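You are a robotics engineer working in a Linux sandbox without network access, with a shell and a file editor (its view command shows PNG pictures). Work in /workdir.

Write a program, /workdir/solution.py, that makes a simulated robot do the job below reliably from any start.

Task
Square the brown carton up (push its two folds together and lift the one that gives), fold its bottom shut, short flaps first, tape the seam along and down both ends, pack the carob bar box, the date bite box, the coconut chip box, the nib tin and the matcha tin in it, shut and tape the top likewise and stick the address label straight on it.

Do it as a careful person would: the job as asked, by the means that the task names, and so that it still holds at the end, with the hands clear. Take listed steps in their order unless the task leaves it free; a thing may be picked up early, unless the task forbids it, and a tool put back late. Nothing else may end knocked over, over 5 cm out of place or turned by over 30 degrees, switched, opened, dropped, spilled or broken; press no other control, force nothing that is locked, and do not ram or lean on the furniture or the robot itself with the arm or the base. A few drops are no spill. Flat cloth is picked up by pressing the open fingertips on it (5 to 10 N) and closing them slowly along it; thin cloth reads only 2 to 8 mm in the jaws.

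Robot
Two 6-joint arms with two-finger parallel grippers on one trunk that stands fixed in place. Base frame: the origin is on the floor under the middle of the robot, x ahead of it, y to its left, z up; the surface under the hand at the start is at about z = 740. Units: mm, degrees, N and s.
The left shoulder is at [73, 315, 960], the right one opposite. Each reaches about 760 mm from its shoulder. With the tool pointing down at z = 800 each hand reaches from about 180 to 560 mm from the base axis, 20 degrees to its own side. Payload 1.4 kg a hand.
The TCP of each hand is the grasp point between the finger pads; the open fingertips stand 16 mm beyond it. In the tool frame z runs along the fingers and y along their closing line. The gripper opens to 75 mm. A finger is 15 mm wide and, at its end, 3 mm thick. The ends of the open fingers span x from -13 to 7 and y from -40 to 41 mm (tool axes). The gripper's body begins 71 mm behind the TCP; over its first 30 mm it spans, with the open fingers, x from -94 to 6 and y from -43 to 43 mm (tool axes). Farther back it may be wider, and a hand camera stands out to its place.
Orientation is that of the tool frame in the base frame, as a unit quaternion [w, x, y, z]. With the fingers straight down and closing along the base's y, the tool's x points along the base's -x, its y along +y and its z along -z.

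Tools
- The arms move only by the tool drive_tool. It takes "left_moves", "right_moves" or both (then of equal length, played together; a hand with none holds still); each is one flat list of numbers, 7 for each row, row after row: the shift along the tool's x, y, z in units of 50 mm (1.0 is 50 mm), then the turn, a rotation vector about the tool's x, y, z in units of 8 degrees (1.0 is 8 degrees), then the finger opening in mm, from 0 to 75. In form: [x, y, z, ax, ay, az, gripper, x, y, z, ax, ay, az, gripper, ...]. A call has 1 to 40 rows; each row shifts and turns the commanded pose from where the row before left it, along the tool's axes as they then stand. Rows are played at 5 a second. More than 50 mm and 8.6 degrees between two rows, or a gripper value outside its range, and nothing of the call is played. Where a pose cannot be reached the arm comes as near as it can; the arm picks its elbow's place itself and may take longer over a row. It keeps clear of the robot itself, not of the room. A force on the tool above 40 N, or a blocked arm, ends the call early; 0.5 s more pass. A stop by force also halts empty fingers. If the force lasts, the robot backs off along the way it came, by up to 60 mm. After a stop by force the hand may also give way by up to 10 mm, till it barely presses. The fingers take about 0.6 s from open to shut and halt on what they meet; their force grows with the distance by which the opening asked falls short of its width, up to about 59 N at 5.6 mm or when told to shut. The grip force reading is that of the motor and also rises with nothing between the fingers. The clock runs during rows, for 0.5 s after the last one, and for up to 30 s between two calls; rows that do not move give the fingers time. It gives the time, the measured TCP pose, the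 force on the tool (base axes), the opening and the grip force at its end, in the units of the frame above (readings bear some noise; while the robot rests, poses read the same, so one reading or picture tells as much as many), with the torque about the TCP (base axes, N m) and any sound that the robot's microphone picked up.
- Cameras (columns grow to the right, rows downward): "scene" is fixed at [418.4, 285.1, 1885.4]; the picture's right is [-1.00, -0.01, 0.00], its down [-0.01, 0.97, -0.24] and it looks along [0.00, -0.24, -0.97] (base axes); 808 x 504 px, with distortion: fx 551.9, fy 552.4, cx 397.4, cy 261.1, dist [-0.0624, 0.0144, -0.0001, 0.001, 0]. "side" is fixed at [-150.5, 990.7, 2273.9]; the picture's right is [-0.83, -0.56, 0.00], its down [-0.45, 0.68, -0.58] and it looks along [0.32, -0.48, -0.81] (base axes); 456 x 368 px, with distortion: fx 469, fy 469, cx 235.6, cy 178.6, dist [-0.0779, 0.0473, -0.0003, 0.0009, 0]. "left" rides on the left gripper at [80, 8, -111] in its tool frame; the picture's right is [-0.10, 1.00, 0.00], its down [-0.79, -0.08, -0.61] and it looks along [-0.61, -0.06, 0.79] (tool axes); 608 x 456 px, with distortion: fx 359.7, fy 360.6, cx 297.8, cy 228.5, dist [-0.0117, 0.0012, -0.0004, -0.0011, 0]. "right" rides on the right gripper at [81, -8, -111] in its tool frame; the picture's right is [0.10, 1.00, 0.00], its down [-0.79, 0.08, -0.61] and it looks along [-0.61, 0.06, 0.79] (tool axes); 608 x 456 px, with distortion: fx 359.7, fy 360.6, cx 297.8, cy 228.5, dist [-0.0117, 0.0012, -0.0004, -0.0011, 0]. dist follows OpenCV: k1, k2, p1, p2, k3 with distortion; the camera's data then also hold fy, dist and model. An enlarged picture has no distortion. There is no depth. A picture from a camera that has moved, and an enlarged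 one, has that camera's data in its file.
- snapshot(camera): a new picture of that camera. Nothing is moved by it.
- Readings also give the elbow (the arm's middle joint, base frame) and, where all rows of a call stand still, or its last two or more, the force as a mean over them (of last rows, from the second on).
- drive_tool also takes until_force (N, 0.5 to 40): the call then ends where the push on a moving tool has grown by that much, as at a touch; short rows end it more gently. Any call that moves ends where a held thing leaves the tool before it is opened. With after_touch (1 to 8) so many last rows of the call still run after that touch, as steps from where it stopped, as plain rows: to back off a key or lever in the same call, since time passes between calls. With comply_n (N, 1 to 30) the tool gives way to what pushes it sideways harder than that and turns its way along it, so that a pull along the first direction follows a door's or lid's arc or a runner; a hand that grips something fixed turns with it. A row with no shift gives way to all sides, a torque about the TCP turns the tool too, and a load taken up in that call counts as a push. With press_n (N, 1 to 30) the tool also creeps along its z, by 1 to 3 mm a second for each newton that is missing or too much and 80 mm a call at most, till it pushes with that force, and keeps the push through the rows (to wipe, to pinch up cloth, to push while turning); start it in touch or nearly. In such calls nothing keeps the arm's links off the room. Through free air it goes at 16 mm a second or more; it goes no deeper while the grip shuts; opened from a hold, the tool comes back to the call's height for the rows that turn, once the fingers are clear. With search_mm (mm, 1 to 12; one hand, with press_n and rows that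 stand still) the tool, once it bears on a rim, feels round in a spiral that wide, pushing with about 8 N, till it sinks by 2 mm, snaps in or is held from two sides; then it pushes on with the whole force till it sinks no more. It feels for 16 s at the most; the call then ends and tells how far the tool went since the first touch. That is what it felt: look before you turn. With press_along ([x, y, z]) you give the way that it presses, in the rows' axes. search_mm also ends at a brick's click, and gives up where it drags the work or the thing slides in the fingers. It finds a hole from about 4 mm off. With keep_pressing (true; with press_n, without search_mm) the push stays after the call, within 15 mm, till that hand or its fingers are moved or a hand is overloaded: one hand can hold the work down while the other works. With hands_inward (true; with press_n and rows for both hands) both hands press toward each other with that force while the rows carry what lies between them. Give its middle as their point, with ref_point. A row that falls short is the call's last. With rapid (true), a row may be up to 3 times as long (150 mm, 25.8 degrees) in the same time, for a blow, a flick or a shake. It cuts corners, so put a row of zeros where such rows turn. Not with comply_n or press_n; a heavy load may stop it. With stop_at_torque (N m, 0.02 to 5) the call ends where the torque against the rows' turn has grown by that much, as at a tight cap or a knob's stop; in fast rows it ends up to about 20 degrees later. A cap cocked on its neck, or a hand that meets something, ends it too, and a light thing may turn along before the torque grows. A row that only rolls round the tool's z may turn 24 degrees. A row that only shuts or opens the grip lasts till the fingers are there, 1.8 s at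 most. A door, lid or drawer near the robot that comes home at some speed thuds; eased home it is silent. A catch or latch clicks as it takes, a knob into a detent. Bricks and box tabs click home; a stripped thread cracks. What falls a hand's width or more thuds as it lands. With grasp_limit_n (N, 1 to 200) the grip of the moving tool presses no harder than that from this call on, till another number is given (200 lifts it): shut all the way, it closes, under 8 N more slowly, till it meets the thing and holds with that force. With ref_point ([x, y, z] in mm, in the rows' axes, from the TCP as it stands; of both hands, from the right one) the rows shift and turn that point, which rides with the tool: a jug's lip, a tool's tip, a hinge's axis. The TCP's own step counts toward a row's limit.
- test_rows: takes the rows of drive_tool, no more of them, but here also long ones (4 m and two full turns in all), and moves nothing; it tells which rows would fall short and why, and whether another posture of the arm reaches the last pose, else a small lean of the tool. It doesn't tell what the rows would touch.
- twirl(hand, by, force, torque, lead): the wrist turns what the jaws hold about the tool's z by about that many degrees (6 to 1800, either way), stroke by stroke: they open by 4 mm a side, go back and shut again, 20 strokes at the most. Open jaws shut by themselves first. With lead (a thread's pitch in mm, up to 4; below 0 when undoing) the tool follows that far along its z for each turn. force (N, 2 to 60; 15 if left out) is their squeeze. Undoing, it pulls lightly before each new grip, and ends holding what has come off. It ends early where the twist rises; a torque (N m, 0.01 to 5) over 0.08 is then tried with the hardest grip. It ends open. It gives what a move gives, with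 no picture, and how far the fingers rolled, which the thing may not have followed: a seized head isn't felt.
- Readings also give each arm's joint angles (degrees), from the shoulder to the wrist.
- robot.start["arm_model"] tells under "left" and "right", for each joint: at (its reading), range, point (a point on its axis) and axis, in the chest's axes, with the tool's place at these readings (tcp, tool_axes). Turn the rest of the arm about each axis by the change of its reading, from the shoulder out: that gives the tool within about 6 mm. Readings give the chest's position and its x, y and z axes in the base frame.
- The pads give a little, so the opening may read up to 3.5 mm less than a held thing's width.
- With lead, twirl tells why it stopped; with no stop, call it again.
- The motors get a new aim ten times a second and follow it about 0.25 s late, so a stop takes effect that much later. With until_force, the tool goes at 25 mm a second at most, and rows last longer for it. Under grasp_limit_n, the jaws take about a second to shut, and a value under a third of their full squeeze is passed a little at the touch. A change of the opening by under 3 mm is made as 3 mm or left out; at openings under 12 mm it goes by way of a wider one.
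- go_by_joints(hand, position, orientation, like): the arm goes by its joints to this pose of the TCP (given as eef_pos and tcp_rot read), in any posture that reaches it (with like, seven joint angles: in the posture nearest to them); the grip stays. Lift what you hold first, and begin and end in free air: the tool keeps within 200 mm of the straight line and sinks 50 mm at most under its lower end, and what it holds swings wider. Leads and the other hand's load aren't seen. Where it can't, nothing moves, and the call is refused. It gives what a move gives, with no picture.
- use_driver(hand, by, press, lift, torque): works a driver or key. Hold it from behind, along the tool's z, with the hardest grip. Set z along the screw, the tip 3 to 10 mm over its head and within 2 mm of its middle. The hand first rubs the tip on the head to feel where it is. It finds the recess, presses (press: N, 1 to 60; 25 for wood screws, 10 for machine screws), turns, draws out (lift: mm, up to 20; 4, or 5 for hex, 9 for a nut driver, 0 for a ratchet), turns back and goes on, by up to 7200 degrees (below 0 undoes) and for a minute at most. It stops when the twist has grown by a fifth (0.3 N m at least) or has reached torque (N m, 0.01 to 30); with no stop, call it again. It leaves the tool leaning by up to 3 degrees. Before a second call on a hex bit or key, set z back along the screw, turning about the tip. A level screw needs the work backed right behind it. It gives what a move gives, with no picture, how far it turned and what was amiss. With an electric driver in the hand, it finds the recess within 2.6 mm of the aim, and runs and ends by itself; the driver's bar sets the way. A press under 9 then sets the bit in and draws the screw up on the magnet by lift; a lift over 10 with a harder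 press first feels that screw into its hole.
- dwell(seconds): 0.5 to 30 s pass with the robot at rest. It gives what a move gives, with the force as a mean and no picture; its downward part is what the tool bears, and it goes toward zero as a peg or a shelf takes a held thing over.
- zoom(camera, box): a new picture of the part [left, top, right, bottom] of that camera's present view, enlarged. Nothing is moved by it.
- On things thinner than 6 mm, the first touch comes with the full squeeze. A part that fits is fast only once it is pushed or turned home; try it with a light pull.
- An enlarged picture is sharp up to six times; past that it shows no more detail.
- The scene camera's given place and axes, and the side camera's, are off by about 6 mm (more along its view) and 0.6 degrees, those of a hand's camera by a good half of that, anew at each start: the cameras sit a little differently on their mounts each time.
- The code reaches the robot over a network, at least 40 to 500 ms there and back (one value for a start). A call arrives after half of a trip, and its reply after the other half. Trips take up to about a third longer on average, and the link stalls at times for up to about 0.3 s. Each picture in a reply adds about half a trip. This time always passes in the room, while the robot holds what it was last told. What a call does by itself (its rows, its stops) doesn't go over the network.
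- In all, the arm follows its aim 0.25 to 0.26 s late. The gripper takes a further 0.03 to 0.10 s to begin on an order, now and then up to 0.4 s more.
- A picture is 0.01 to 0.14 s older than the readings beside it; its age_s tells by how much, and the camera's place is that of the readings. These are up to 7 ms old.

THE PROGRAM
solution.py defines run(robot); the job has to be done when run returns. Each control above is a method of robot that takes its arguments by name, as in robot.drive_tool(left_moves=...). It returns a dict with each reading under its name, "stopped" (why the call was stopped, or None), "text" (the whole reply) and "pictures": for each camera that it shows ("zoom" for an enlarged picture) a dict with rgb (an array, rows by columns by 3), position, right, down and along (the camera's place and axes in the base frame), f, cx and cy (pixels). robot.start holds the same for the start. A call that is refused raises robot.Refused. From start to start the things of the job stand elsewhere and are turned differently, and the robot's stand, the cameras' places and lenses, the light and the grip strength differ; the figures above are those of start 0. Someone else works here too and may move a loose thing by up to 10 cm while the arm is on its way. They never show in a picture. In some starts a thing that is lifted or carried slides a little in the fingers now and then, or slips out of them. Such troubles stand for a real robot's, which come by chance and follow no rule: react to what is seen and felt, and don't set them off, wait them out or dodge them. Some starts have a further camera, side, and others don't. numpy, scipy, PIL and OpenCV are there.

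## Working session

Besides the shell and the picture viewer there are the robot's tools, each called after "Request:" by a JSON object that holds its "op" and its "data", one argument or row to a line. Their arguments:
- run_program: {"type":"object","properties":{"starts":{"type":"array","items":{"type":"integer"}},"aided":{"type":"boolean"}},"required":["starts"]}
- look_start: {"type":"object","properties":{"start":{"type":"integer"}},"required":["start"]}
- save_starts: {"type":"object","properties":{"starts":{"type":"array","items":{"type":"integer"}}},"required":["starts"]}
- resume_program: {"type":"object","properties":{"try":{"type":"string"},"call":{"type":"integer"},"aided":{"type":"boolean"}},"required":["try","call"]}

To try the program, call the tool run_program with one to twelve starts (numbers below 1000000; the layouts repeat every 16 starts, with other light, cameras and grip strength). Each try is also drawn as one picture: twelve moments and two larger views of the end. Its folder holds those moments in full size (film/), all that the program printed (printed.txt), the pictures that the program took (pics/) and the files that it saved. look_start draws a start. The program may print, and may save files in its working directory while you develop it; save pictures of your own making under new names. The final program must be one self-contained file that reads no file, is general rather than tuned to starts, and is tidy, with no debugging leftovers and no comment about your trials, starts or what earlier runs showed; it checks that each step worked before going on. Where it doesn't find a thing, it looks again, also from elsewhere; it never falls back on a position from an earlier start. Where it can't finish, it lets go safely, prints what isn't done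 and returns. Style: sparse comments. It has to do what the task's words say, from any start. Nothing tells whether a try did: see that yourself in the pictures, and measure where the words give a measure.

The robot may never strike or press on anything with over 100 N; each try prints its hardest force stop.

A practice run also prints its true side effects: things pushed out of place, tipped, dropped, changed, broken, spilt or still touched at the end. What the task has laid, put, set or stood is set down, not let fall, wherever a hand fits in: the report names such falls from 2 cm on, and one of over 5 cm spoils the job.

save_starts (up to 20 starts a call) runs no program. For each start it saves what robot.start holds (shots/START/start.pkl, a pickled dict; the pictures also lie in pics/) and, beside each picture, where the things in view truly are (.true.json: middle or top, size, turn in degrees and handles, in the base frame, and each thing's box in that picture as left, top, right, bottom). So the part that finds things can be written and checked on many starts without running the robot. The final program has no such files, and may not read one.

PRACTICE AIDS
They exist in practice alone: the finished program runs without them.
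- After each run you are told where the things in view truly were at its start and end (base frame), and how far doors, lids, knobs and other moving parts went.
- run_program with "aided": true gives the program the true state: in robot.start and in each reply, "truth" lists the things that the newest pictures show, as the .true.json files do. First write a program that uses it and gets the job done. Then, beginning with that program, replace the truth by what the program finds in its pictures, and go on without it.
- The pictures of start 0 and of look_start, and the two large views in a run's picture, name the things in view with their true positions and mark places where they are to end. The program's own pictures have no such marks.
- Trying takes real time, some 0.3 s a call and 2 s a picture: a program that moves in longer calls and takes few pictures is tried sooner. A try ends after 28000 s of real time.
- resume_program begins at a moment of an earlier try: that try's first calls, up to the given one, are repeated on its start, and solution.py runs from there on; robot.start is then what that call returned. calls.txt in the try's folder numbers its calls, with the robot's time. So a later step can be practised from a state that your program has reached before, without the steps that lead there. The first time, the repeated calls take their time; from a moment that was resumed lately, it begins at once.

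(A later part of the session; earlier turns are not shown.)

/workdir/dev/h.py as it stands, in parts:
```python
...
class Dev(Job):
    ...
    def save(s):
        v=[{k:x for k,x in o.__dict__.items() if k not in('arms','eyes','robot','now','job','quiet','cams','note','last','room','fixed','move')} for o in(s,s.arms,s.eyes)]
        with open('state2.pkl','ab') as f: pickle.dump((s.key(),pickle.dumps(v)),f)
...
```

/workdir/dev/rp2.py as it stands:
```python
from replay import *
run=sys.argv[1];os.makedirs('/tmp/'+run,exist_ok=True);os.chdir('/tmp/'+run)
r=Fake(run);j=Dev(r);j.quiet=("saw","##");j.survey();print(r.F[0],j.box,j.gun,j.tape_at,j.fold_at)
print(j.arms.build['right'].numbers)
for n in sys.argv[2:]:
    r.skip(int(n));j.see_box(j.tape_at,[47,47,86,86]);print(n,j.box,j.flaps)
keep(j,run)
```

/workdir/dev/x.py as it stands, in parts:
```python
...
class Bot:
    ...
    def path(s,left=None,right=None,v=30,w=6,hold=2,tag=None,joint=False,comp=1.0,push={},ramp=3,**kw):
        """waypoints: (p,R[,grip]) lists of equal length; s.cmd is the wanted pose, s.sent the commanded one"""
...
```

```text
truly, at the start (base frame, mm): brown carton middle [421.0, -58.0, 742.0], turned -78.0 degrees; carob bar box middle [328.0, 232.0, 764.0], turned -95.0 degrees; brown carton inside top [377.0, -67.0, 818.0], turned -78.0 degrees; date bite box middle [408.0, 225.0, 766.0], turned -95.0 degrees; coconut chip box middle [482.0, 218.0, 766.0], turned -95.0 degrees; nib tin middle [558.0, 256.0, 767.0], turned -95.0 degrees; matcha tin middle [550.0, 167.0, 767.0], turned -95.0 degrees; address label middle [706.0, -408.0, 815.0], turned -86.0 degrees; brown carton left bottom flap middle [330.0, -40.0, 748.0], turned to 0.0 degrees (shut 90.0, open 0.0); brown carton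 front bottom flap middle [334.0, -76.0, 742.0], turned to 0.0 degrees (shut 90.0, open 0.0); brown carton left wall middle [414.0, -23.0, 748.0], turned to 2.0 degrees (shut 90.0, open 0.0); brown carton back bottom flap middle [364.0, -222.0, 751.0], turned to 0.0 degrees (shut 90.0, open 0.0); brown carton back wall middle [451.0, -205.0, 751.0], turned to 178.0 degrees (shut 90.0, open 0.0); brown carton left top flap middle [497.0, -6.0, 748.0], turned to 0.0 degrees (shut 90.0, open 0.0); brown carton front top flap middle [508.0, -40.0, 742.0], turned to 0.0 degrees (shut 90.0, open 0.0); brown carton back top flap middle [538.0, -187.0, 751.0], turned to 0.0 degrees (shut 90.0, open 0.0)
truly, at the end (base frame, mm): brown carton middle [393.0, -73.0, 792.0], turned 152.0 degrees; carob bar box middle [468.0, 14.0, 763.0], turned -27.0 degrees; brown carton inside top [430.0, -5.0, 748.0], turned 152.0 degrees; date bite box middle [433.0, -48.0, 764.0], turned -28.0 degrees; coconut chip box middle [430.0, -45.0, 800.0], turned -28.0 degrees; nib tin middle [502.0, 1.0, 800.0], turned -117.0 degrees; matcha tin middle [433.0, 31.0, 796.0], turned -106.0 degrees; address label middle [411.0, -27.0, 845.0], turned -118.0 degrees; brown carton front top flap middle [412.0, -39.0, 843.0], turned to 90.2 degrees (shut 90.0, open 0.0); red tape gun middle [474.0, -509.0, 777.0], turned -2.0 degrees; tape gun board middle [468.0, -499.0, 744.0], turned -101.0 degrees; brown carton left top flap middle [491.0, -40.0, 839.0], turned to 89.9 degrees (shut 90.0, open 0.0); snack board middle [438.0, 222.0, 744.0], turned -95.0 degrees; brown carton right top flap middle [363.0, 33.0, 839.0], turned to 89.9 degrees (shut 90.0, open 0.0); brown carton front bottom flap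 middle [412.0, -39.0, 742.0], turned to 90.0 degrees (shut 90.0, open 0.0); brown carton left wall middle [526.0, -57.0, 792.0], turned to 87.4 degrees (shut 90.0, open 0.0)
truly, parts that move: brown carton left bottom flap turns from 90 (shut) to 0 (open) degrees: 0 at the start, -0.7 to 97.7 on the way, 89.7 at the end; brown carton front bottom flap turns from 90 (shut) to 0 (open) degrees: 0 at the start, -14.2 to 90.3 on the way, 90 at the end; brown carton left wall turns from 90 (shut) to 0 (open) degrees: 2 at the start, 2 to 135 on the way, 87.4 at the end; brown carton back bottom flap turns from 90 (shut) to 0 (open) degrees: 0 at the start, -32.2 to 90.3 on the way, 90 at the end; brown carton back wall turns from 90 (shut) to 0 (open) degrees: 178 at the start, 45 to 178 on the way, 92.6 at the end; brown carton left top flap turns from 90 (shut) to 0 (open) degrees: 0 at the start, -7.7 to 100.8 on the way, 89.9 at the end; brown carton front top flap turns from 90 (shut) to 0 (open) degrees: 0 at the start, -12.7 to 90.3 on the way, 90.2 at the end; brown carton back top flap turns from 90 (shut) to 0 (open) degrees: 0 at the start, -2.4 to 90.3 on the way, 90.2 at the end
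The carton is packed, taped and labelled.

start 181: the program ran to its end; ended at 1425 s after 666 calls; force stops 0; side effects: none; picture: runs/183_start181/film.png
truly, at the start (base frame, mm): brown carton middle [338.0, 24.0, 742.0], turned -76.0 degrees; carob bar box middle [219.0, 287.0, 764.0], turned -87.0 degrees; brown carton inside top [295.0, 13.0, 818.0], turned -76.0 degrees; date bite box middle [298.0, 291.0, 766.0], turned -87.0 degrees; coconut chip box middle [373.0, 296.0, 766.0], turned -87.0 degrees; nib tin middle [443.0, 345.0, 767.0], turned -87.0 degrees; matcha tin middle [448.0, 255.0, 767.0], turned -87.0 degrees; address label middle [627.0, -322.0, 815.0], turned -104.0 degrees; brown carton left bottom flap middle [247.0, 37.0, 748.0], turned to 0.0 degrees (shut 90.0, open 0.0); brown carton front bottom flap middle [252.0, 2.0, 742.0], turned to 0.0 degrees (shut 90.0, open 0.0); brown carton left wall middle [330.0, 58.0, 748.0], turned to 2.0 degrees (shut 90.0, open 0.0); brown carton back bottom flap middle [290.0, -143.0, 751.0], turned to 0.0 degrees (shut 90.0, open 0.0); brown carton back wall middle [376.0, -121.0, 751.0], turned to 178.0 degrees (shut 90.0, open 0.0); brown carton left top flap middle [412.0, 79.0, 748.0], turned to 0.0 degrees (shut 90.0, open 0.0); brown carton front top flap middle [424.0, 46.0, 742.0], turned to 0.0 degrees (shut 90.0, open 0.0); brown carton back top flap middle [462.0, -99.0, 751.0], turned to 0.0 degrees (shut 90.0, open 0.0)
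truly, at the end (base frame, mm): brown carton middle [404.0, -100.0, 792.0], turned 150.0 degrees; carob bar box middle [479.0, -14.0, 763.0], turned -29.0 degrees; brown carton inside top [442.0, -33.0, 748.0], turned 150.0 degrees; date bite box middle [441.0, -77.0, 764.0], turned -29.0 degrees; coconut chip box middle [436.0, -79.0, 800.0], turned -33.0 degrees; nib tin middle [503.0, -31.0, 799.0], turned -124.0 degrees; matcha tin middle [447.0, -3.0, 796.0], turned -113.0 degrees; address label middle [425.0, -60.0, 845.0], turned -119.0 degrees; snack board middle [328.0, 293.0, 744.0], turned -87.0 degrees; red tape gun middle [365.0, -362.0, 777.0], turned 5.0 degrees; tape gun board middle [366.0, -351.0, 744.0], turned -94.0 degrees
truly, parts that move: brown carton left bottom flap turns from 90 (shut) to 0 (open) degrees: 0 at the start, 0 to 96.6 on the way, 89.7 at the end; brown carton front bottom flap turns from 90 (shut) to 0 (open) degrees: 0 at the start, -12.9 to 90.3 on the way, 90 at the end; brown carton left wall turns from 90 (shut) to 0 (open) degrees: 2 at the start, 2 to 135 on the way, 87.4 at the end; brown carton back bottom flap turns from 90 (shut) to 0 (open) degrees: 0 at the start, -31.7 to 90.3 on the way, 90 at the end; brown carton back wall turns from 90 (shut) to 0 (open) degrees: 178 at the start, 45 to 178 on the way, 92.6 at the end; brown carton left top flap turns from 90 (shut) to 0 (open) degrees: 0 at the start, -3.9 to 101.5 on the way, 89.9 at the end; brown carton front top flap turns from 90 (shut) to 0 (open) degrees: 0 at the start, -0.4 to 90.3 on the way, 90.2 at the end; brown carton back top flap turns from 90 (shut) to 0 (open) degrees: 0 at the start, -1.6 to 90.3 on the way, 90.2 at the end
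The carton is packed, taped and labelled.

start 182: the program ran to its end; ended at 1350 s after 664 calls; force stops 0; side effects: none; picture: runs/183_start182/film.png
truly, at the start (base frame, mm): brown carton middle [360.0, 95.0, 742.0], turned -108.0 degrees; carob bar box middle [279.0, 341.0, 764.0], turned -89.0 degrees; brown carton inside top [318.0, 109.0, 818.0], turned -108.0 degrees; date bite box middle [359.0, 342.0, 766.0], turned -89.0 degrees; coconut chip box middle [434.0, 343.0, 766.0], turned -89.0 degrees; nib tin middle [505.0, 389.0, 767.0], turned -89.0 degrees; matcha tin middle [506.0, 299.0, 767.0], turned -89.0 degrees; address label middle [659.0, -270.0, 815.0], turned -70.0 degrees; brown carton back bottom flap middle [229.0, -19.0, 751.0], turned to 0.0 degrees (shut 90.0, open 0.0); brown carton back wall middle [313.0, -47.0, 751.0], turned to 178.0 degrees (shut 90.0, open 0.0); brown carton back top flap middle [397.0, -75.0, 751.0], turned to 0.0 degrees (shut 90.0, open 0.0); brown carton front bottom flap middle [276.0, 123.0, 742.0], turned to 0.0 degrees (shut 90.0, open 0.0); snack board middle [389.0, 343.0, 744.0], turned -89.0 degrees; brown carton left bottom flap middle [291.0, 155.0, 748.0], turned to 0.0 degrees (shut 90.0, open 0.0); brown carton left wall middle [371.0, 128.0, 748.0], turned to 2.0 degrees (shut 90.0, open 0.0); brown carton front top flap middle [445.0, 67.0, 742.0], turned to 0.0 degrees (shut 90.0, open 0.0)
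truly, at the end (base frame, mm): brown carton middle [388.0, -92.0, 792.0], turned 149.0 degrees; carob bar box middle [465.0, -9.0, 762.0], turned -30.0 degrees; brown carton inside top [427.0, -26.0, 748.0], turned 149.0 degrees; date bite box middle [432.0, -70.0, 764.0], turned -30.0 degrees; coconut chip box middle [423.0, -71.0, 800.0], turned -31.0 degrees; nib tin middle [488.0, -23.0, 799.0], turned -131.0 degrees; matcha tin middle [437.0, 2.0, 796.0], turned -118.0 degrees; address label middle [411.0, -53.0, 845.0], turned -120.0 degrees; red tape gun middle [388.0, -352.0, 777.0], turned 8.0 degrees; tape gun board middle [385.0, -344.0, 744.0], turned -91.0 degrees; snack board middle [389.0, 342.0, 744.0], turned -89.0 degrees; brown carton front top flap middle [407.0, -59.0, 843.0], turned to 90.2 degrees (shut 90.0, open 0.0)
truly, parts that move: brown carton back bottom flap turns from 90 (shut) to 0 (open) degrees: 0 at the start, -31.7 to 90.3 on the way, 90 at the end; brown carton back wall turns from 90 (shut) to 0 (open) degrees: 178 at the start, 45 to 178 on the way, 91 at the end; brown carton back top flap turns from 90 (shut) to 0 (open) degrees: 0 at the start, -2.3 to 90.3 on the way, 90.2 at the end; brown carton front bottom flap turns from 90 (shut) to 0 (open) degrees: 0 at the start, -13.6 to 90.3 on the way, 90 at the end; brown carton left bottom flap turns from 90 (shut) to 0 (open) degrees: 0 at the start, 0 to 104.2 on the way, 89.7 at the end; brown carton left wall turns from 90 (shut) to 0 (open) degrees: 2 at the start, 2 to 135 on the way, 89 at the end; brown carton front top flap turns from 90 (shut) to 0 (open) degrees: 0 at the start, -12.2 to 90.3 on the way, 90.2 at the end; brown carton left top flap turns from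 90 (shut) to 0 (open) degrees: 0 at the start, -3.8 to 99.7 on the way, 89.9 at the end
The carton is packed, taped and labelled.

start 183: the program ran to its end; ended at 1621 s after 666 calls; force stops 0; side effects: none; picture: runs/183_start183/film.png
truly, at the start (base frame, mm): brown carton middle [467.0, -21.0, 742.0], turned -70.0 degrees; carob bar box middle [320.0, 240.0, 764.0], turned -83.0 degrees; brown carton inside top [425.0, -36.0, 818.0], turned -70.0 degrees; date bite box middle [399.0, 249.0, 766.0], turned -83.0 degrees; coconut chip box middle [474.0, 258.0, 766.0], turned -83.0 degrees; nib tin middle [540.0, 312.0, 767.0], turned -83.0 degrees; matcha tin middle [550.0, 222.0, 767.0], turned -83.0 degrees; address label middle [753.0, -364.0, 815.0], turned -94.0 degrees; brown carton left bottom flap middle [375.0, -17.0, 748.0], turned to 0.0 degrees (shut 90.0, open 0.0); brown carton front bottom flap middle [384.0, -52.0, 742.0], turned to 0.0 degrees (shut 90.0, open 0.0); brown carton left wall middle [455.0, 12.0, 748.0], turned to 2.0 degrees (shut 90.0, open 0.0); brown carton back bottom flap middle [435.0, -192.0, 751.0], turned to 0.0 degrees (shut 90.0, open 0.0); brown carton back wall middle [519.0, -162.0, 751.0], turned to 178.0 degrees (shut 90.0, open 0.0); brown carton left top flap middle [535.0, 41.0, 748.0], turned to 0.0 degrees (shut 90.0, open 0.0); brown carton front top flap middle [550.0, 10.0, 742.0], turned to 0.0 degrees (shut 90.0, open 0.0); snack board middle [429.0, 253.0, 744.0], turned -83.0 degrees
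truly, at the end (base frame, mm): brown carton middle [422.0, -88.0, 792.0], turned 151.0 degrees; carob bar box middle [497.0, -4.0, 763.0], turned -28.0 degrees; brown carton inside top [459.0, -20.0, 748.0], turned 151.0 degrees; date bite box middle [463.0, -64.0, 764.0], turned -29.0 degrees; coconut chip box middle [459.0, -65.0, 800.0], turned -28.0 degrees; nib tin middle [522.0, -13.0, 799.0], turned -113.0 degrees; matcha tin middle [463.0, 14.0, 796.0], turned -102.0 degrees; address label middle [441.0, -52.0, 845.0], turned -119.0 degrees; red tape gun middle [463.0, -432.0, 777.0], turned -7.0 degrees; tape gun board middle [465.0, -424.0, 744.0], turned -106.0 degrees; snack board middle [429.0, 253.0, 744.0], turned -83.0 degrees; brown carton front top flap middle [441.0, -54.0, 843.0], turned to 90.2 degrees (shut 90.0, open 0.0)
truly, parts that move: brown carton left bottom flap turns from 90 (shut) to 0 (open) degrees: 0 at the start, 0 to 104.8 on the way, 89.7 at the end; brown carton front bottom flap turns from 90 (shut) to 0 (open) degrees: 0 at the start, -12.2 to 90.3 on the way, 90 at the end; brown carton left wall turns from 90 (shut) to 0 (open) degrees: 2 at the start, 2 to 135 on the way, 88.5 at the end; brown carton back bottom flap turns from 90 (shut) to 0 (open) degrees: 0 at the start, -32.1 to 90.3 on the way, 90 at the end; brown carton back wall turns from 90 (shut) to 0 (open) degrees: 178 at the start, 45 to 178 on the way, 91.5 at the end; brown carton left top flap turns from 90 (shut) to 0 (open) degrees: 0 at the start, -5.1 to 102.3 on the way, 89.9 at the end; brown carton front top flap turns from 90 (shut) to 0 (open) degrees: 0 at the start, -2.7 to 90.3 on the way, 90.2 at the end; brown carton back top flap turns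 from 90 (shut) to 0 (open) degrees: 0 at the start, -2.7 to 90.3 on the way, 90.2 at the end
The carton is packed, taped and labelled.

start 184: the program ran to its end; ended at 1392 s after 646 calls; force stops 0; side effects: none; picture: runs/183_start184/film.png
truly, at the start (base frame, mm): brown carton middle [444.0, -37.0, 742.0], turned -101.0 degrees; carob bar box middle [327.0, 254.0, 764.0], turned -85.0 degrees; brown carton inside top [400.0, -28.0, 818.0], turned -101.0 degrees; date bite box middle [407.0, 261.0, 766.0], turned -85.0 degrees; coconut chip box middle [482.0, 267.0, 766.0], turned -85.0 degrees; nib tin middle [549.0, 318.0, 767.0], turned -85.0 degrees; matcha tin middle [557.0, 229.0, 767.0], turned -85.0 degrees; address label middle [740.0, -357.0, 815.0], turned -85.0 degrees; brown carton front bottom flap middle [356.0, -20.0, 742.0], turned to 0.0 degrees (shut 90.0, open 0.0); brown carton back bottom flap middle [329.0, -168.0, 751.0], turned to 0.0 degrees (shut 90.0, open 0.0); brown carton left bottom flap middle [366.0, 14.0, 748.0], turned to 0.0 degrees (shut 90.0, open 0.0); brown carton right bottom flap middle [326.0, -203.0, 744.0], turned to -0.0 degrees (shut 90.0, open 0.0); brown carton back wall middle [416.0, -184.0, 751.0], turned to 178.0 degrees (shut 90.0, open 0.0); brown carton left wall middle [450.0, -2.0, 748.0], turned to 2.0 degrees (shut 90.0, open 0.0); brown carton front top flap middle [531.0, -53.0, 742.0], turned to 0.0 degrees (shut 90.0, open 0.0); brown carton back top flap middle [503.0, -200.0, 751.0], turned to 0.0 degrees (shut 90.0, open 0.0)
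truly, at the end (base frame, mm): brown carton middle [404.0, -97.0, 792.0], turned 150.0 degrees; carob bar box middle [480.0, -16.0, 763.0], turned -29.0 degrees; brown carton inside top [442.0, -30.0, 748.0], turned 150.0 degrees; date bite box middle [445.0, -77.0, 764.0], turned -31.0 degrees; coconut chip box middle [439.0, -79.0, 800.0], turned -33.0 degrees; nib tin middle [506.0, -29.0, 799.0], turned -118.0 degrees; matcha tin middle [450.0, 2.0, 796.0], turned -109.0 degrees; address label middle [431.0, -55.0, 845.0], turned -120.0 degrees; red tape gun middle [493.0, -422.0, 777.0], turned 28.0 degrees; tape gun board middle [495.0, -414.0, 744.0], turned -70.0 degrees; brown carton front top flap middle [423.0, -64.0, 843.0], turned to 90.2 degrees (shut 90.0, open 0.0); brown carton left top flap middle [504.0, -67.0, 839.0], turned to 89.9 degrees (shut 90.0, open 0.0); snack board middle [437.0, 263.0, 744.0], turned -85.0 degrees; brown carton right top flap middle [378.0, 8.0, 839.0], turned to 89.9 degrees (shut 90.0, open 0.0); brown carton front bottom flap middle [423.0, -64.0, 742.0], turned to 90.0 degrees (shut 90.0, open 0.0); brown carton left wall middle [538.0, -86.0, 792.0], turned to 88.6 degrees (shut 90.0, open 0.0)
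truly, parts that move: brown carton front bottom flap turns from 90 (shut) to 0 (open) degrees: 0 at the start, -12 to 90.3 on the way, 90 at the end; brown carton back bottom flap turns from 90 (shut) to 0 (open) degrees: 0 at the start, -30.6 to 90.3 on the way, 90 at the end; brown carton left bottom flap turns from 90 (shut) to 0 (open) degrees: 0 at the start, 0 to 103.3 on the way, 89.7 at the end; brown carton right bottom flap turns from 90 (shut) to 0 (open) degrees: -0 at the start, -0 to 101.8 on the way, 89.7 at the end; brown carton back wall turns from 90 (shut) to 0 (open) degrees: 178 at the start, 45 to 178 on the way, 91.4 at the end; brown carton left wall turns from 90 (shut) to 0 (open) degrees: 2 at the start, 2 to 135 on the way, 88.6 at the end; brown carton front top flap turns from 90 (shut) to 0 (open) degrees: 0 at the start, -12.1 to 90.3 on the way, 90.2 at the end; brown carton back top flap turns from 90 (shut) to 0 (open) degrees: 0 at the start, -1.8 to 90.3 on the way, 90.2 at the end
The carton is packed, taped and labelled.

start 185: the program ran to its end; ended at 1341 s after 644 calls; force stops 0; side effects: none; picture: runs/183_start185/film.png
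truly, at the start (base frame, mm): brown carton middle [396.0, -24.0, 742.0], turned -99.0 degrees; carob bar box middle [319.0, 270.0, 764.0], turned -92.0 degrees; brown carton inside top [352.0, -18.0, 818.0], turned -99.0 degrees; date bite box middle [399.0, 267.0, 766.0], turned -92.0 degrees; coconut chip box middle [474.0, 265.0, 766.0], turned -92.0 degrees; nib tin middle [547.0, 308.0, 767.0], turned -92.0 degrees; matcha tin middle [544.0, 218.0, 767.0], turned -92.0 degrees; address label middle [749.0, -386.0, 815.0], turned -64.0 degrees; brown carton back bottom flap middle [285.0, -159.0, 751.0], turned to 0.0 degrees (shut 90.0, open 0.0); brown carton front bottom flap middle [308.0, -11.0, 742.0], turned to 0.0 degrees (shut 90.0, open 0.0); brown carton back wall middle [373.0, -172.0, 751.0], turned to 178.0 degrees (shut 90.0, open 0.0); brown carton left bottom flap middle [317.0, 23.0, 748.0], turned to 0.0 degrees (shut 90.0, open 0.0); brown carton left wall middle [401.0, 10.0, 748.0], turned to 2.0 degrees (shut 90.0, open 0.0); brown carton back top flap middle [461.0, -186.0, 751.0], turned to 0.0 degrees (shut 90.0, open 0.0); brown carton front top flap middle [484.0, -38.0, 742.0], turned to 0.0 degrees (shut 90.0, open 0.0); brown carton left top flap middle [485.0, -3.0, 748.0], turned to 0.0 degrees (shut 90.0, open 0.0)
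truly, at the end (base frame, mm): brown carton middle [407.0, -98.0, 792.0], turned 149.0 degrees; carob bar box middle [488.0, -20.0, 763.0], turned -30.0 degrees; brown carton inside top [446.0, -32.0, 748.0], turned 149.0 degrees; date bite box middle [450.0, -78.0, 764.0], turned -30.0 degrees; coconut chip box middle [445.0, -79.0, 800.0], turned -32.0 degrees; nib tin middle [511.0, -31.0, 799.0], turned -120.0 degrees; matcha tin middle [456.0, -1.0, 796.0], turned -112.0 degrees; address label middle [435.0, -57.0, 845.0], turned -121.0 degrees; red tape gun middle [446.0, -449.0, 777.0], turned 22.0 degrees; tape gun board middle [451.0, -444.0, 744.0], turned -77.0 degrees; brown carton front top flap middle [426.0, -65.0, 843.0], turned to 90.2 degrees (shut 90.0, open 0.0); snack board middle [429.0, 266.0, 744.0], turned -92.0 degrees; brown carton left top flap middle [508.0, -69.0, 839.0], turned to 89.9 degrees (shut 90.0, open 0.0); brown carton right top flap middle [382.0, 7.0, 839.0], turned to 89.9 degrees (shut 90.0, open 0.0); brown carton front bottom flap middle [426.0, -65.0, 742.0], turned to 90.0 degrees (shut 90.0, open 0.0); brown carton left wall middle [541.0, -88.0, 792.0], turned to 89.1 degrees (shut 90.0, open 0.0)
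truly, parts that move: brown carton back bottom flap turns from 90 (shut) to 0 (open) degrees: 0 at the start, -31.8 to 90.3 on the way, 90 at the end; brown carton front bottom flap turns from 90 (shut) to 0 (open) degrees: 0 at the start, -12.3 to 90.3 on the way, 90 at the end; brown carton back wall turns from 90 (shut) to 0 (open) degrees: 178 at the start, 45 to 178 on the way, 90.9 at the end; brown carton left bottom flap turns from 90 (shut) to 0 (open) degrees: 0 at the start, 0 to 98 on the way, 89.7 at the end; brown carton left wall turns from 90 (shut) to 0 (open) degrees: 2 at the start, 2 to 135 on the way, 89.1 at the end; brown carton back top flap turns from 90 (shut) to 0 (open) degrees: 0 at the start, -1.6 to 90.3 on the way, 90.2 at the end; brown carton front top flap turns from 90 (shut) to 0 (open) degrees: 0 at the start, -11.9 to 90.3 on the way, 90.2 at the end; brown carton left top flap turns from 90 (shut) to 0 (open) degrees: 0 at the start, -4.1 to 101.3 on the way, 89.9 at the end
The carton is packed, taped and labelled.

start 186: the program ran to its end; ended at 1432 s after 714 calls; force stops 0; side effects: none; picture: runs/183_start186/film.png
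truly, at the start (base frame, mm): brown carton middle [339.0, -28.0, 742.0], turned -88.0 degrees; carob bar box middle [232.0, 255.0, 764.0], turned -86.0 degrees; brown carton inside top [295.0, -30.0, 818.0], turned -88.0 degrees; date bite box middle [312.0, 260.0, 766.0], turned -86.0 degrees; coconut chip box middle [387.0, 265.0, 766.0], turned -86.0 degrees; nib tin middle [456.0, 314.0, 767.0], turned -86.0 degrees; matcha tin middle [462.0, 224.0, 767.0], turned -86.0 degrees; address label middle [610.0, -352.0, 815.0], turned -108.0 degrees; snack board middle [342.0, 262.0, 744.0], turned -86.0 degrees; brown carton front bottom flap middle [251.0, -31.0, 742.0], turned to 0.0 degrees (shut 90.0, open 0.0); brown carton left bottom flap middle [253.0, 4.0, 748.0], turned to 0.0 degrees (shut 90.0, open 0.0); brown carton left wall middle [338.0, 7.0, 748.0], turned to 2.0 degrees (shut 90.0, open 0.0); brown carton back bottom flap middle [255.0, -181.0, 751.0], turned to 0.0 degrees (shut 90.0, open 0.0); brown carton back wall middle [344.0, -178.0, 751.0], turned to 178.0 degrees (shut 90.0, open 0.0); brown carton left top flap middle [423.0, 9.0, 748.0], turned to 0.0 degrees (shut 90.0, open 0.0); brown carton front top flap middle [428.0, -26.0, 742.0], turned to 0.0 degrees (shut 90.0, open 0.0)
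truly, at the end (base frame, mm): brown carton middle [370.0, -82.0, 792.0], turned 150.0 degrees; carob bar box middle [449.0, 2.0, 763.0], turned -29.0 degrees; brown carton inside top [408.0, -15.0, 748.0], turned 150.0 degrees; date bite box middle [414.0, -59.0, 764.0], turned -30.0 degrees; coconut chip box middle [409.0, -61.0, 800.0], turned -29.0 degrees; nib tin middle [476.0, -15.0, 799.0], turned -123.0 degrees; matcha tin middle [421.0, 16.0, 796.0], turned -108.0 degrees; address label middle [393.0, -46.0, 845.0], turned -120.0 degrees; snack board middle [342.0, 262.0, 744.0], turned -86.0 degrees; red tape gun middle [353.0, -390.0, 777.0], turned 9.0 degrees; tape gun board middle [353.0, -380.0, 744.0], turned -90.0 degrees; brown carton right top flap middle [344.0, 22.0, 839.0], turned to 89.9 degrees (shut 90.0, open 0.0); brown carton right wall middle [311.0, 41.0, 792.0], turned to 89.4 degrees (shut 90.0, open 0.0)
truly, parts that move: brown carton front bottom flap turns from 90 (shut) to 0 (open) degrees: 0 at the start, -12.3 to 90.3 on the way, 90 at the end; brown carton left bottom flap turns from 90 (shut) to 0 (open) degrees: 0 at the start, 0 to 102.6 on the way, 89.7 at the end; brown carton left wall turns from 90 (shut) to 0 (open) degrees: 2 at the start, 2 to 135 on the way, 89.4 at the end; brown carton back bottom flap turns from 90 (shut) to 0 (open) degrees: 0 at the start, -30.9 to 90.3 on the way, 90 at the end; brown carton back wall turns from 90 (shut) to 0 (open) degrees: 178 at the start, 45 to 178 on the way, 90.6 at the end; brown carton left top flap turns from 90 (shut) to 0 (open) degrees: 0 at the start, -5 to 102.2 on the way, 89.9 at the end; brown carton front top flap turns from 90 (shut) to 0 (open) degrees: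 0 at the start, -12.2 to 90.3 on the way, 90.2 at the end; brown carton back top flap turns from 90 (shut) to 0 (open) degrees: 0 at the start, -2.4 to 90.3 on the way, 90.2 at the end
The carton is packed, taped and labelled.

start 188: the program ran to its end; ended at 1710 s after 729 calls; force stops 1, the hardest at 40 N; side effects: none; picture: runs/183_start188/film.png
truly, at the start (base frame, mm): brown carton middle [361.0, -111.0, 742.0], turned -66.0 degrees; carob bar box middle [236.0, 232.0, 764.0], turned -89.0 degrees; brown carton inside top [320.0, -129.0, 818.0], turned -66.0 degrees; date bite box middle [316.0, 234.0, 766.0], turned -89.0 degrees; coconut chip box middle [390.0, 236.0, 766.0], turned -89.0 degrees; nib tin middle [461.0, 283.0, 767.0], turned -89.0 degrees; matcha tin middle [463.0, 193.0, 767.0], turned -89.0 degrees; address label middle [657.0, -430.0, 815.0], turned -75.0 degrees; brown carton left bottom flap middle [269.0, -113.0, 748.0], turned to 0.0 degrees (shut 90.0, open 0.0); brown carton left wall middle [347.0, -79.0, 748.0], turned to 2.0 degrees (shut 90.0, open 0.0); brown carton front bottom flap middle [279.0, -147.0, 742.0], turned to 0.0 degrees (shut 90.0, open 0.0); brown carton left top flap middle [424.0, -45.0, 748.0], turned to 0.0 degrees (shut 90.0, open 0.0); brown carton front top flap middle [442.0, -76.0, 742.0], turned to 0.0 degrees (shut 90.0, open 0.0); brown carton back bottom flap middle [339.0, -284.0, 751.0], turned to 0.0 degrees (shut 90.0, open 0.0); brown carton back wall middle [421.0, -249.0, 751.0], turned to 178.0 degrees (shut 90.0, open 0.0); snack board middle [345.0, 235.0, 744.0], turned -89.0 degrees
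truly, at the end (base frame, mm): brown carton middle [359.0, -85.0, 792.0], turned 150.0 degrees; carob bar box middle [432.0, -5.0, 763.0], turned -29.0 degrees; brown carton inside top [397.0, -19.0, 748.0], turned 150.0 degrees; date bite box middle [397.0, -62.0, 764.0], turned -25.0 degrees; coconut chip box middle [391.0, -66.0, 800.0], turned -28.0 degrees; nib tin middle [454.0, -13.0, 799.0], turned -112.0 degrees; matcha tin middle [402.0, 11.0, 796.0], turned -109.0 degrees; address label middle [384.0, -49.0, 845.0], turned -120.0 degrees; red tape gun middle [388.0, -513.0, 777.0], turned 7.0 degrees; tape gun board middle [389.0, -507.0, 744.0], turned -92.0 degrees
truly, parts that move: brown carton left bottom flap turns from 90 (shut) to 0 (open) degrees: 0 at the start, 0 to 105.6 on the way, 89.7 at the end; brown carton left wall turns from 90 (shut) to 0 (open) degrees: 2 at the start, 2 to 135 on the way, 87.5 at the end; brown carton front bottom flap turns from 90 (shut) to 0 (open) degrees: 0 at the start, -14 to 90.3 on the way, 90 at the end; brown carton left top flap turns from 90 (shut) to 0 (open) degrees: 0 at the start, -5.5 to 99.6 on the way, 89.9 at the end; brown carton front top flap turns from 90 (shut) to 0 (open) degrees: 0 at the start, -9.3 to 90.3 on the way, 90.2 at the end; brown carton back bottom flap turns from 90 (shut) to 0 (open) degrees: 0 at the start, -32.3 to 90.3 on the way, 90 at the end; brown carton back wall turns from 90 (shut) to 0 (open) degrees: 178 at the start, 45 to 178 on the way, 92.5 at the end; brown carton back top flap turns from 90 (shut) to 0 (open) degrees: 0 at the start, -3.7 to 90.3 on the way, 90.2 at the end
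The carton is packed, taped and labelled.

start 189: the program ran to its end; ended at 1448 s after 642 calls; force stops 0; side effects: none; picture: runs/183_start189/film.png
truly, at the start (base frame, mm): brown carton middle [457.0, -45.0, 742.0], turned -111.0 degrees; carob bar box middle [330.0, 222.0, 764.0], turned -87.0 degrees; brown carton inside top [415.0, -29.0, 818.0], turned -111.0 degrees; date bite box middle [409.0, 227.0, 766.0], turned -87.0 degrees; coconut chip box middle [484.0, 231.0, 766.0], turned -87.0 degrees; nib tin middle [554.0, 280.0, 767.0], turned -87.0 degrees; matcha tin middle [559.0, 190.0, 767.0], turned -87.0 degrees; address label middle [721.0, -392.0, 815.0], turned -62.0 degrees; snack board middle [439.0, 228.0, 744.0], turned -87.0 degrees; brown carton left bottom flap middle [390.0, 18.0, 748.0], turned to 0.0 degrees (shut 90.0, open 0.0); brown carton back bottom flap middle [320.0, -153.0, 751.0], turned to 0.0 degrees (shut 90.0, open 0.0); brown carton front bottom flap middle [374.0, -13.0, 742.0], turned to 0.0 degrees (shut 90.0, open 0.0); brown carton right bottom flap middle [311.0, -187.0, 744.0], turned to -0.0 degrees (shut 90.0, open 0.0); brown carton left wall middle [470.0, -13.0, 748.0], turned to 2.0 degrees (shut 90.0, open 0.0); brown carton back wall middle [403.0, -185.0, 751.0], turned to 178.0 degrees (shut 90.0, open 0.0); brown carton left top flap middle [549.0, -43.0, 748.0], turned to 0.0 degrees (shut 90.0, open 0.0)
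truly, at the end (base frame, mm): brown carton middle [407.0, -93.0, 792.0], turned 149.0 degrees; carob bar box middle [490.0, -10.0, 763.0], turned -30.0 degrees; brown carton inside top [447.0, -28.0, 748.0], turned 149.0 degrees; date bite box middle [453.0, -70.0, 764.0], turned -30.0 degrees; coconut chip box middle [443.0, -75.0, 800.0], turned -33.0 degrees; nib tin middle [513.0, -29.0, 799.0], turned -113.0 degrees; matcha tin middle [454.0, 18.0, 795.0], turned -96.0 degrees; address label middle [433.0, -54.0, 845.0], turned -121.0 degrees; red tape gun middle [458.0, -451.0, 777.0], turned -3.0 degrees; snack board middle [439.0, 228.0, 744.0], turned -87.0 degrees; tape gun board middle [464.0, -446.0, 744.0], turned -102.0 degrees; brown carton right top flap middle [384.0, 11.0, 839.0], turned to 89.9 degrees (shut 90.0, open 0.0); brown carton right wall middle [351.0, 31.0, 792.0], turned to 89.7 degrees (shut 90.0, open 0.0); brown carton front top flap middle [427.0, -61.0, 843.0], turned to 90.2 degrees (shut 90.0, open 0.0); brown carton back top flap middle [467.0, 6.0, 843.0], turned to 90.2 degrees (shut 90.0, open 0.0); brown carton back wall middle [487.0, 38.0, 792.0], turned to 90.3 degrees (shut 90.0, open 0.0)
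truly, parts that move: brown carton left bottom flap turns from 90 (shut) to 0 (open) degrees: 0 at the start, 0 to 103.9 on the way, 89.7 at the end; brown carton back bottom flap turns from 90 (shut) to 0 (open) degrees: 0 at the start, -32 to 90.3 on the way, 90 at the end; brown carton front bottom flap turns from 90 (shut) to 0 (open) degrees: 0 at the start, -6.3 to 90.3 on the way, 90 at the end; brown carton right bottom flap turns from 90 (shut) to 0 (open) degrees: -0 at the start, -0 to 102.6 on the way, 89.7 at the end; brown carton left wall turns from 90 (shut) to 0 (open) degrees: 2 at the start, 2 to 135 on the way, 89.7 at the end; brown carton back wall turns from 90 (shut) to 0 (open) degrees: 178 at the start, 45 to 178 on the way, 90.3 at the end; brown carton left top flap turns from 90 (shut) to 0 (open) degrees: 0 at the start, -2.8 to 100.7 on the way, 89.9 at the end; brown carton back top flap turns from 90 (shut) to 0 (open) degrees: 0 at the start, -1.9 to 90.3 on the way, 90.2 at the end
The carton is packed, taped and labelled.
```

```bash
cd /workdir; python - <<'E'
from PIL import Image, ImageDraw
import glob,os
key=lambda f:int(os.path.basename(f).split('_')[0])
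def sheet(F,out,c,w,h):
    W=Image.new('RGB',(c*w,-(-len(F)//c)*h))
    for i,f in enumerate(F):
        im=Image.open(f).convert('RGB');im.thumbnail((w,h));ImageDraw.Draw(im).text((3,3),f[14:17]+' '+f.split('/')[-1],fill='blue');W.paste(im,(i%c*w,i//c*h))
    W.save(out)
sheet([sorted(glob.glob(f'runs/183_start{s}/film/*.png'))[-1] for s in (177,180,181,182,183,184,185,186,188,189)],'/tmp/e.png',3,660,412)
F=[f for f in sorted(glob.glob('runs/183_start179/pics/*.png'),key=key) if key(f)>100];print([os.path.basename(f) for f in F]);sheet(F[:30],'/tmp/a.png',6,320,220)
F=[f for f in sorted(glob.glob('runs/183_start170/pics/*.png'),key=key) if key(f)>280];print([os.path.basename(f) for f in F]);sheet(F[:16]+sorted(glob.glob('runs/183_start170/film/*.png'))[-4:],'/tmp/b.png',5,380,270)
for run in ('183_start170','183_start179'):
    L=[l.split() for l in open(f'runs/{run}/calls.txt') if l.split()[0].isdigit()]
    print(run,' '.join((f"\n[{b[0]}]" if b[3] in('zoom','snapshot') else '')+f"{float(b[1])-float(a[1]):.1f}{'' if b[3]=='drive_tool' else b[3][0]}" for a,b in zip(L[:-1],L[1:]) if int(b[0])>(270 if '170' in run else 70)))
E
cd dev; (OMP_NUM_THREADS=1 timeout 200 python rp2.py 183_start179 > /tmp/179.txt 2>&1 &); (OMP_NUM_THREADS=1 timeout 200 python rp2.py 183_start170 > /tmp/170.txt 2>&1 &)
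```

```text
['102_zoom.png', '123_zoom.png', '124_zoom.png', '139_zoom.png', '159_zoom.png', '160_zoom.png', '184_zoom.png', '198_zoom.png', '217_zoom.png', '218_zoom.png', '231_zoom.png', '253_zoom.png', '254_zoom.png', '266_zoom.png', '288_zoom.png', '289_zoom.png', '302_zoom.png', '320_zoom.png', '321_zoom.png', '333_zoom.png', '355_zoom.png', '356_zoom.png', '368_zoom.png', '387_zoom.png', '388_zoom.png', '400_zoom.png', '418_zoom.png', '419_zoom.png', '431_zoom.png', '452_zoom.png', '453_zoom.png', '465_zoom.png', '487_zoom.png', '488_zoom.png', '492_zoom.png']
['299_zoom.png', '336_zoom.png', '337_zoom.png', '346_right.png', '358_zoom.png', '359_zoom.png', '366_right.png', '369_right.png', '384_right.png', '426_zoom.png', '427_zoom.png', '429_zoom.png', '430_zoom.png', '431_zoom.png', '433_right.png', '436_zoom.png', '437_zoom.png', '438_zoom.png', '441_right.png', '447_zoom.png', '448_zoom.png', '449_zoom.png', '452_right.png', '455_zoom.png', '456_zoom.png', '457_zoom.png', '460_right.png']
183_start170 1.1 1.3 2.0 1.3 2.3 1.0 1.7 1.3 1.2 1.1 1.1 1.0 1.3 1.3 1.2 1.3 2.7 4.4 0.9g 0.8g 
[291]0.2z 
[292]14.2z 5.1 0.2t 0.2t 0.2t 2.5 1.7 1.0 
[300]0.2s 5.4 1.6 1.9 2.1 1.0 1.1 2.1 2.5 1.5 3.2 0.9g 
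[312]0.2z 
[313]3.0z 3.1t 0.2t 3.7 1.6 1.1 
[319]0.1s 6.5 1.7 
[322]0.1s 2.0 1.6 4.1 1.7 1.0 1.5 1.8 1.3 1.2 1.1 6.7 1.7 1.6 
[336]0.2s 2.0 1.9 2.1 1.2 2.1 2.1 2.1 1.7 1.6 1.7 1.7 2.7 2.1 2.9 1.9 3.4 1.1 1.4 1.5 2.9 3.3 3.3 3.7 2.9 3.5 2.9 1.5 2.3 2.6 0.9g 0.9g 1.7 1.1 1.4 1.9 1.5 2.1 6.3 0.9g 0.9g 
[377]0.2z 
[378]4.4z 
[379]4.2z 
[380]4.8z 
[381]4.7z 8.0 
[383]0.2s 2.0 1.0g 
[386]5.5z 
[387]14.4z 
[388]13.3z 15.2 
[390]0.1s 2.0 0.9g 13.6 0.9g 0.9g 
[396]0.1z 
[397]6.0z 
[398]5.6z 8.4 
[400]0.1s 2.0 0.8g 
[403]4.4z 
[404]13.0z 
[405]15.1z 17.8 
[407]0.1s 2.1 0.8g
183_start179 1.2 1.4 1.4 4.9 1.2 1.2 1.3 2.0 3.5 0.8g 0.8g 
[82]0.1z 6.3 2.0 2.4 1.6 1.6 1.5 2.2 0.8g 0.8g 1.4 4.3 1.5 4.0 2.6 0.8g 0.8g 
[99]0.1z 
[100]5.8z 8.9 1.2 1.5 1.2 2.4 1.2 1.3 1.2 2.1 3.7 0.8g 0.8g 
[113]0.1z 6.4 2.0 2.4 1.6 1.7 1.4 1.9 0.8g 0.8g 1.4 4.3 1.5 4.2 2.4 0.8g 0.8g 
[130]0.1z 
[131]7.6z 6.7 2.1 2.4 1.4 1.6 1.4 2.0 2.4 1.2 2.5 2.4 3.5 3.0 12.6d 4.6 1.2 2.0 2.6 0.9g 0.8g 
[152]0.1z 6.2 2.8 1.9 1.8 3.0 4.0 2.7 1.8 4.2 0.8g 0.8g 
[164]0.1z 26.7 2.2 1.0 1.6 1.2 1.4 1.3 1.2 1.0 1.0 1.2 1.4 2.6 4.5 0.8g 0.8g 
[181]0.1z 
[182]21.5z 35.0 2.3 1.0 1.8 3.4 1.0 2.7 1.8 4.4 0.8g 
[193]0.1z 11.0 2.2 1.0 1.7 1.2 1.4 1.1 1.4 1.0 1.0 1.0 1.2 1.2 1.2 1.2 2.7 4.5 0.8g 0.9g 
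[213]0.0z 
[214]19.8z 23.6 2.2 1.0 2.0 3.4 1.0 2.7 1.8 4.4 0.8g 
[225]0.1z 20.6 2.2 1.0 1.6 1.4 1.4 1.2 1.0 1.1 1.0 1.1 1.0 1.0 1.2 1.2 1.4 2.7 4.6 0.8g 0.8g 
[246]0.1z 
[247]19.8z 29.5 2.2 1.0 1.9 4.2 1.0 2.2 1.8 4.5 0.8g 
[258]0.1z 25.4 2.2 1.0 1.6 1.3 1.4 1.2 1.0 1.2 1.2 1.3 1.2 2.6 4.5 0.8g 0.8g 
[275]0.1z 
[276]30.1z 10.7 2.2 1.1 1.7 3.5 1.0 2.0 1.8 4.5 0.8g 
[287]0.1z 34.1 2.3 1.0 1.6 1.2 1.3 1.2 1.0 1.0 1.2 1.0 1.1 1.0 1.2 1.2 1.2 2.8 4.4 0.8g 0.8g 
[308]0.1z 
[309]30.2z 10.1 2.2 1.0 1.8 3.4 1.0 2.0 1.9 4.4 0.8g 
[320]0.1z 30.6 2.2 1.0 1.7 1.4 1.4 1.0 1.1 1.2 1.0 1.5 1.2 1.2 2.7 4.4 0.8g 0.9g 
[338]0.1z 
[339]30.1z 11.0 2.3 1.0 1.8 3.4 1.0 2.1 1.8 4.4 0.8g 
[350]0.1z 16.3 2.2 1.1 1.6 1.2 1.4 1.2 1.1 1.2 1.2 1.2 1.2 2.8 4.4 0.8g 0.8g 
[367]0.1z 
[368]30.2z 9.5 2.2 1.1 1.8 3.4 1.0 2.5 1.8 4.4 0.9g 
[379]0.0z 29.4 2.2 1.0 1.6 1.2 1.4 1.1 1.2 1.0 1.0 1.1 1.2 1.2 1.2 1.3 2.7 4.5 0.8g 0.8g 
[399]0.1z 
[400]28.1z 10.4 2.2 1.0 1.8 3.5 1.0 2.0 2.0 4.6 0.8g 
[411]0.1z 35.3 2.2 1.0 1.6 1.2 1.5 1.0 1.2 1.2 1.0 1.0 1.0 1.0 1.3 1.3 1.4 2.6 4.5 0.8g 0.8g 
[432]0.1z 
[433]30.2z 29.5 0.8g 0.8g 
[437]0.1z
```

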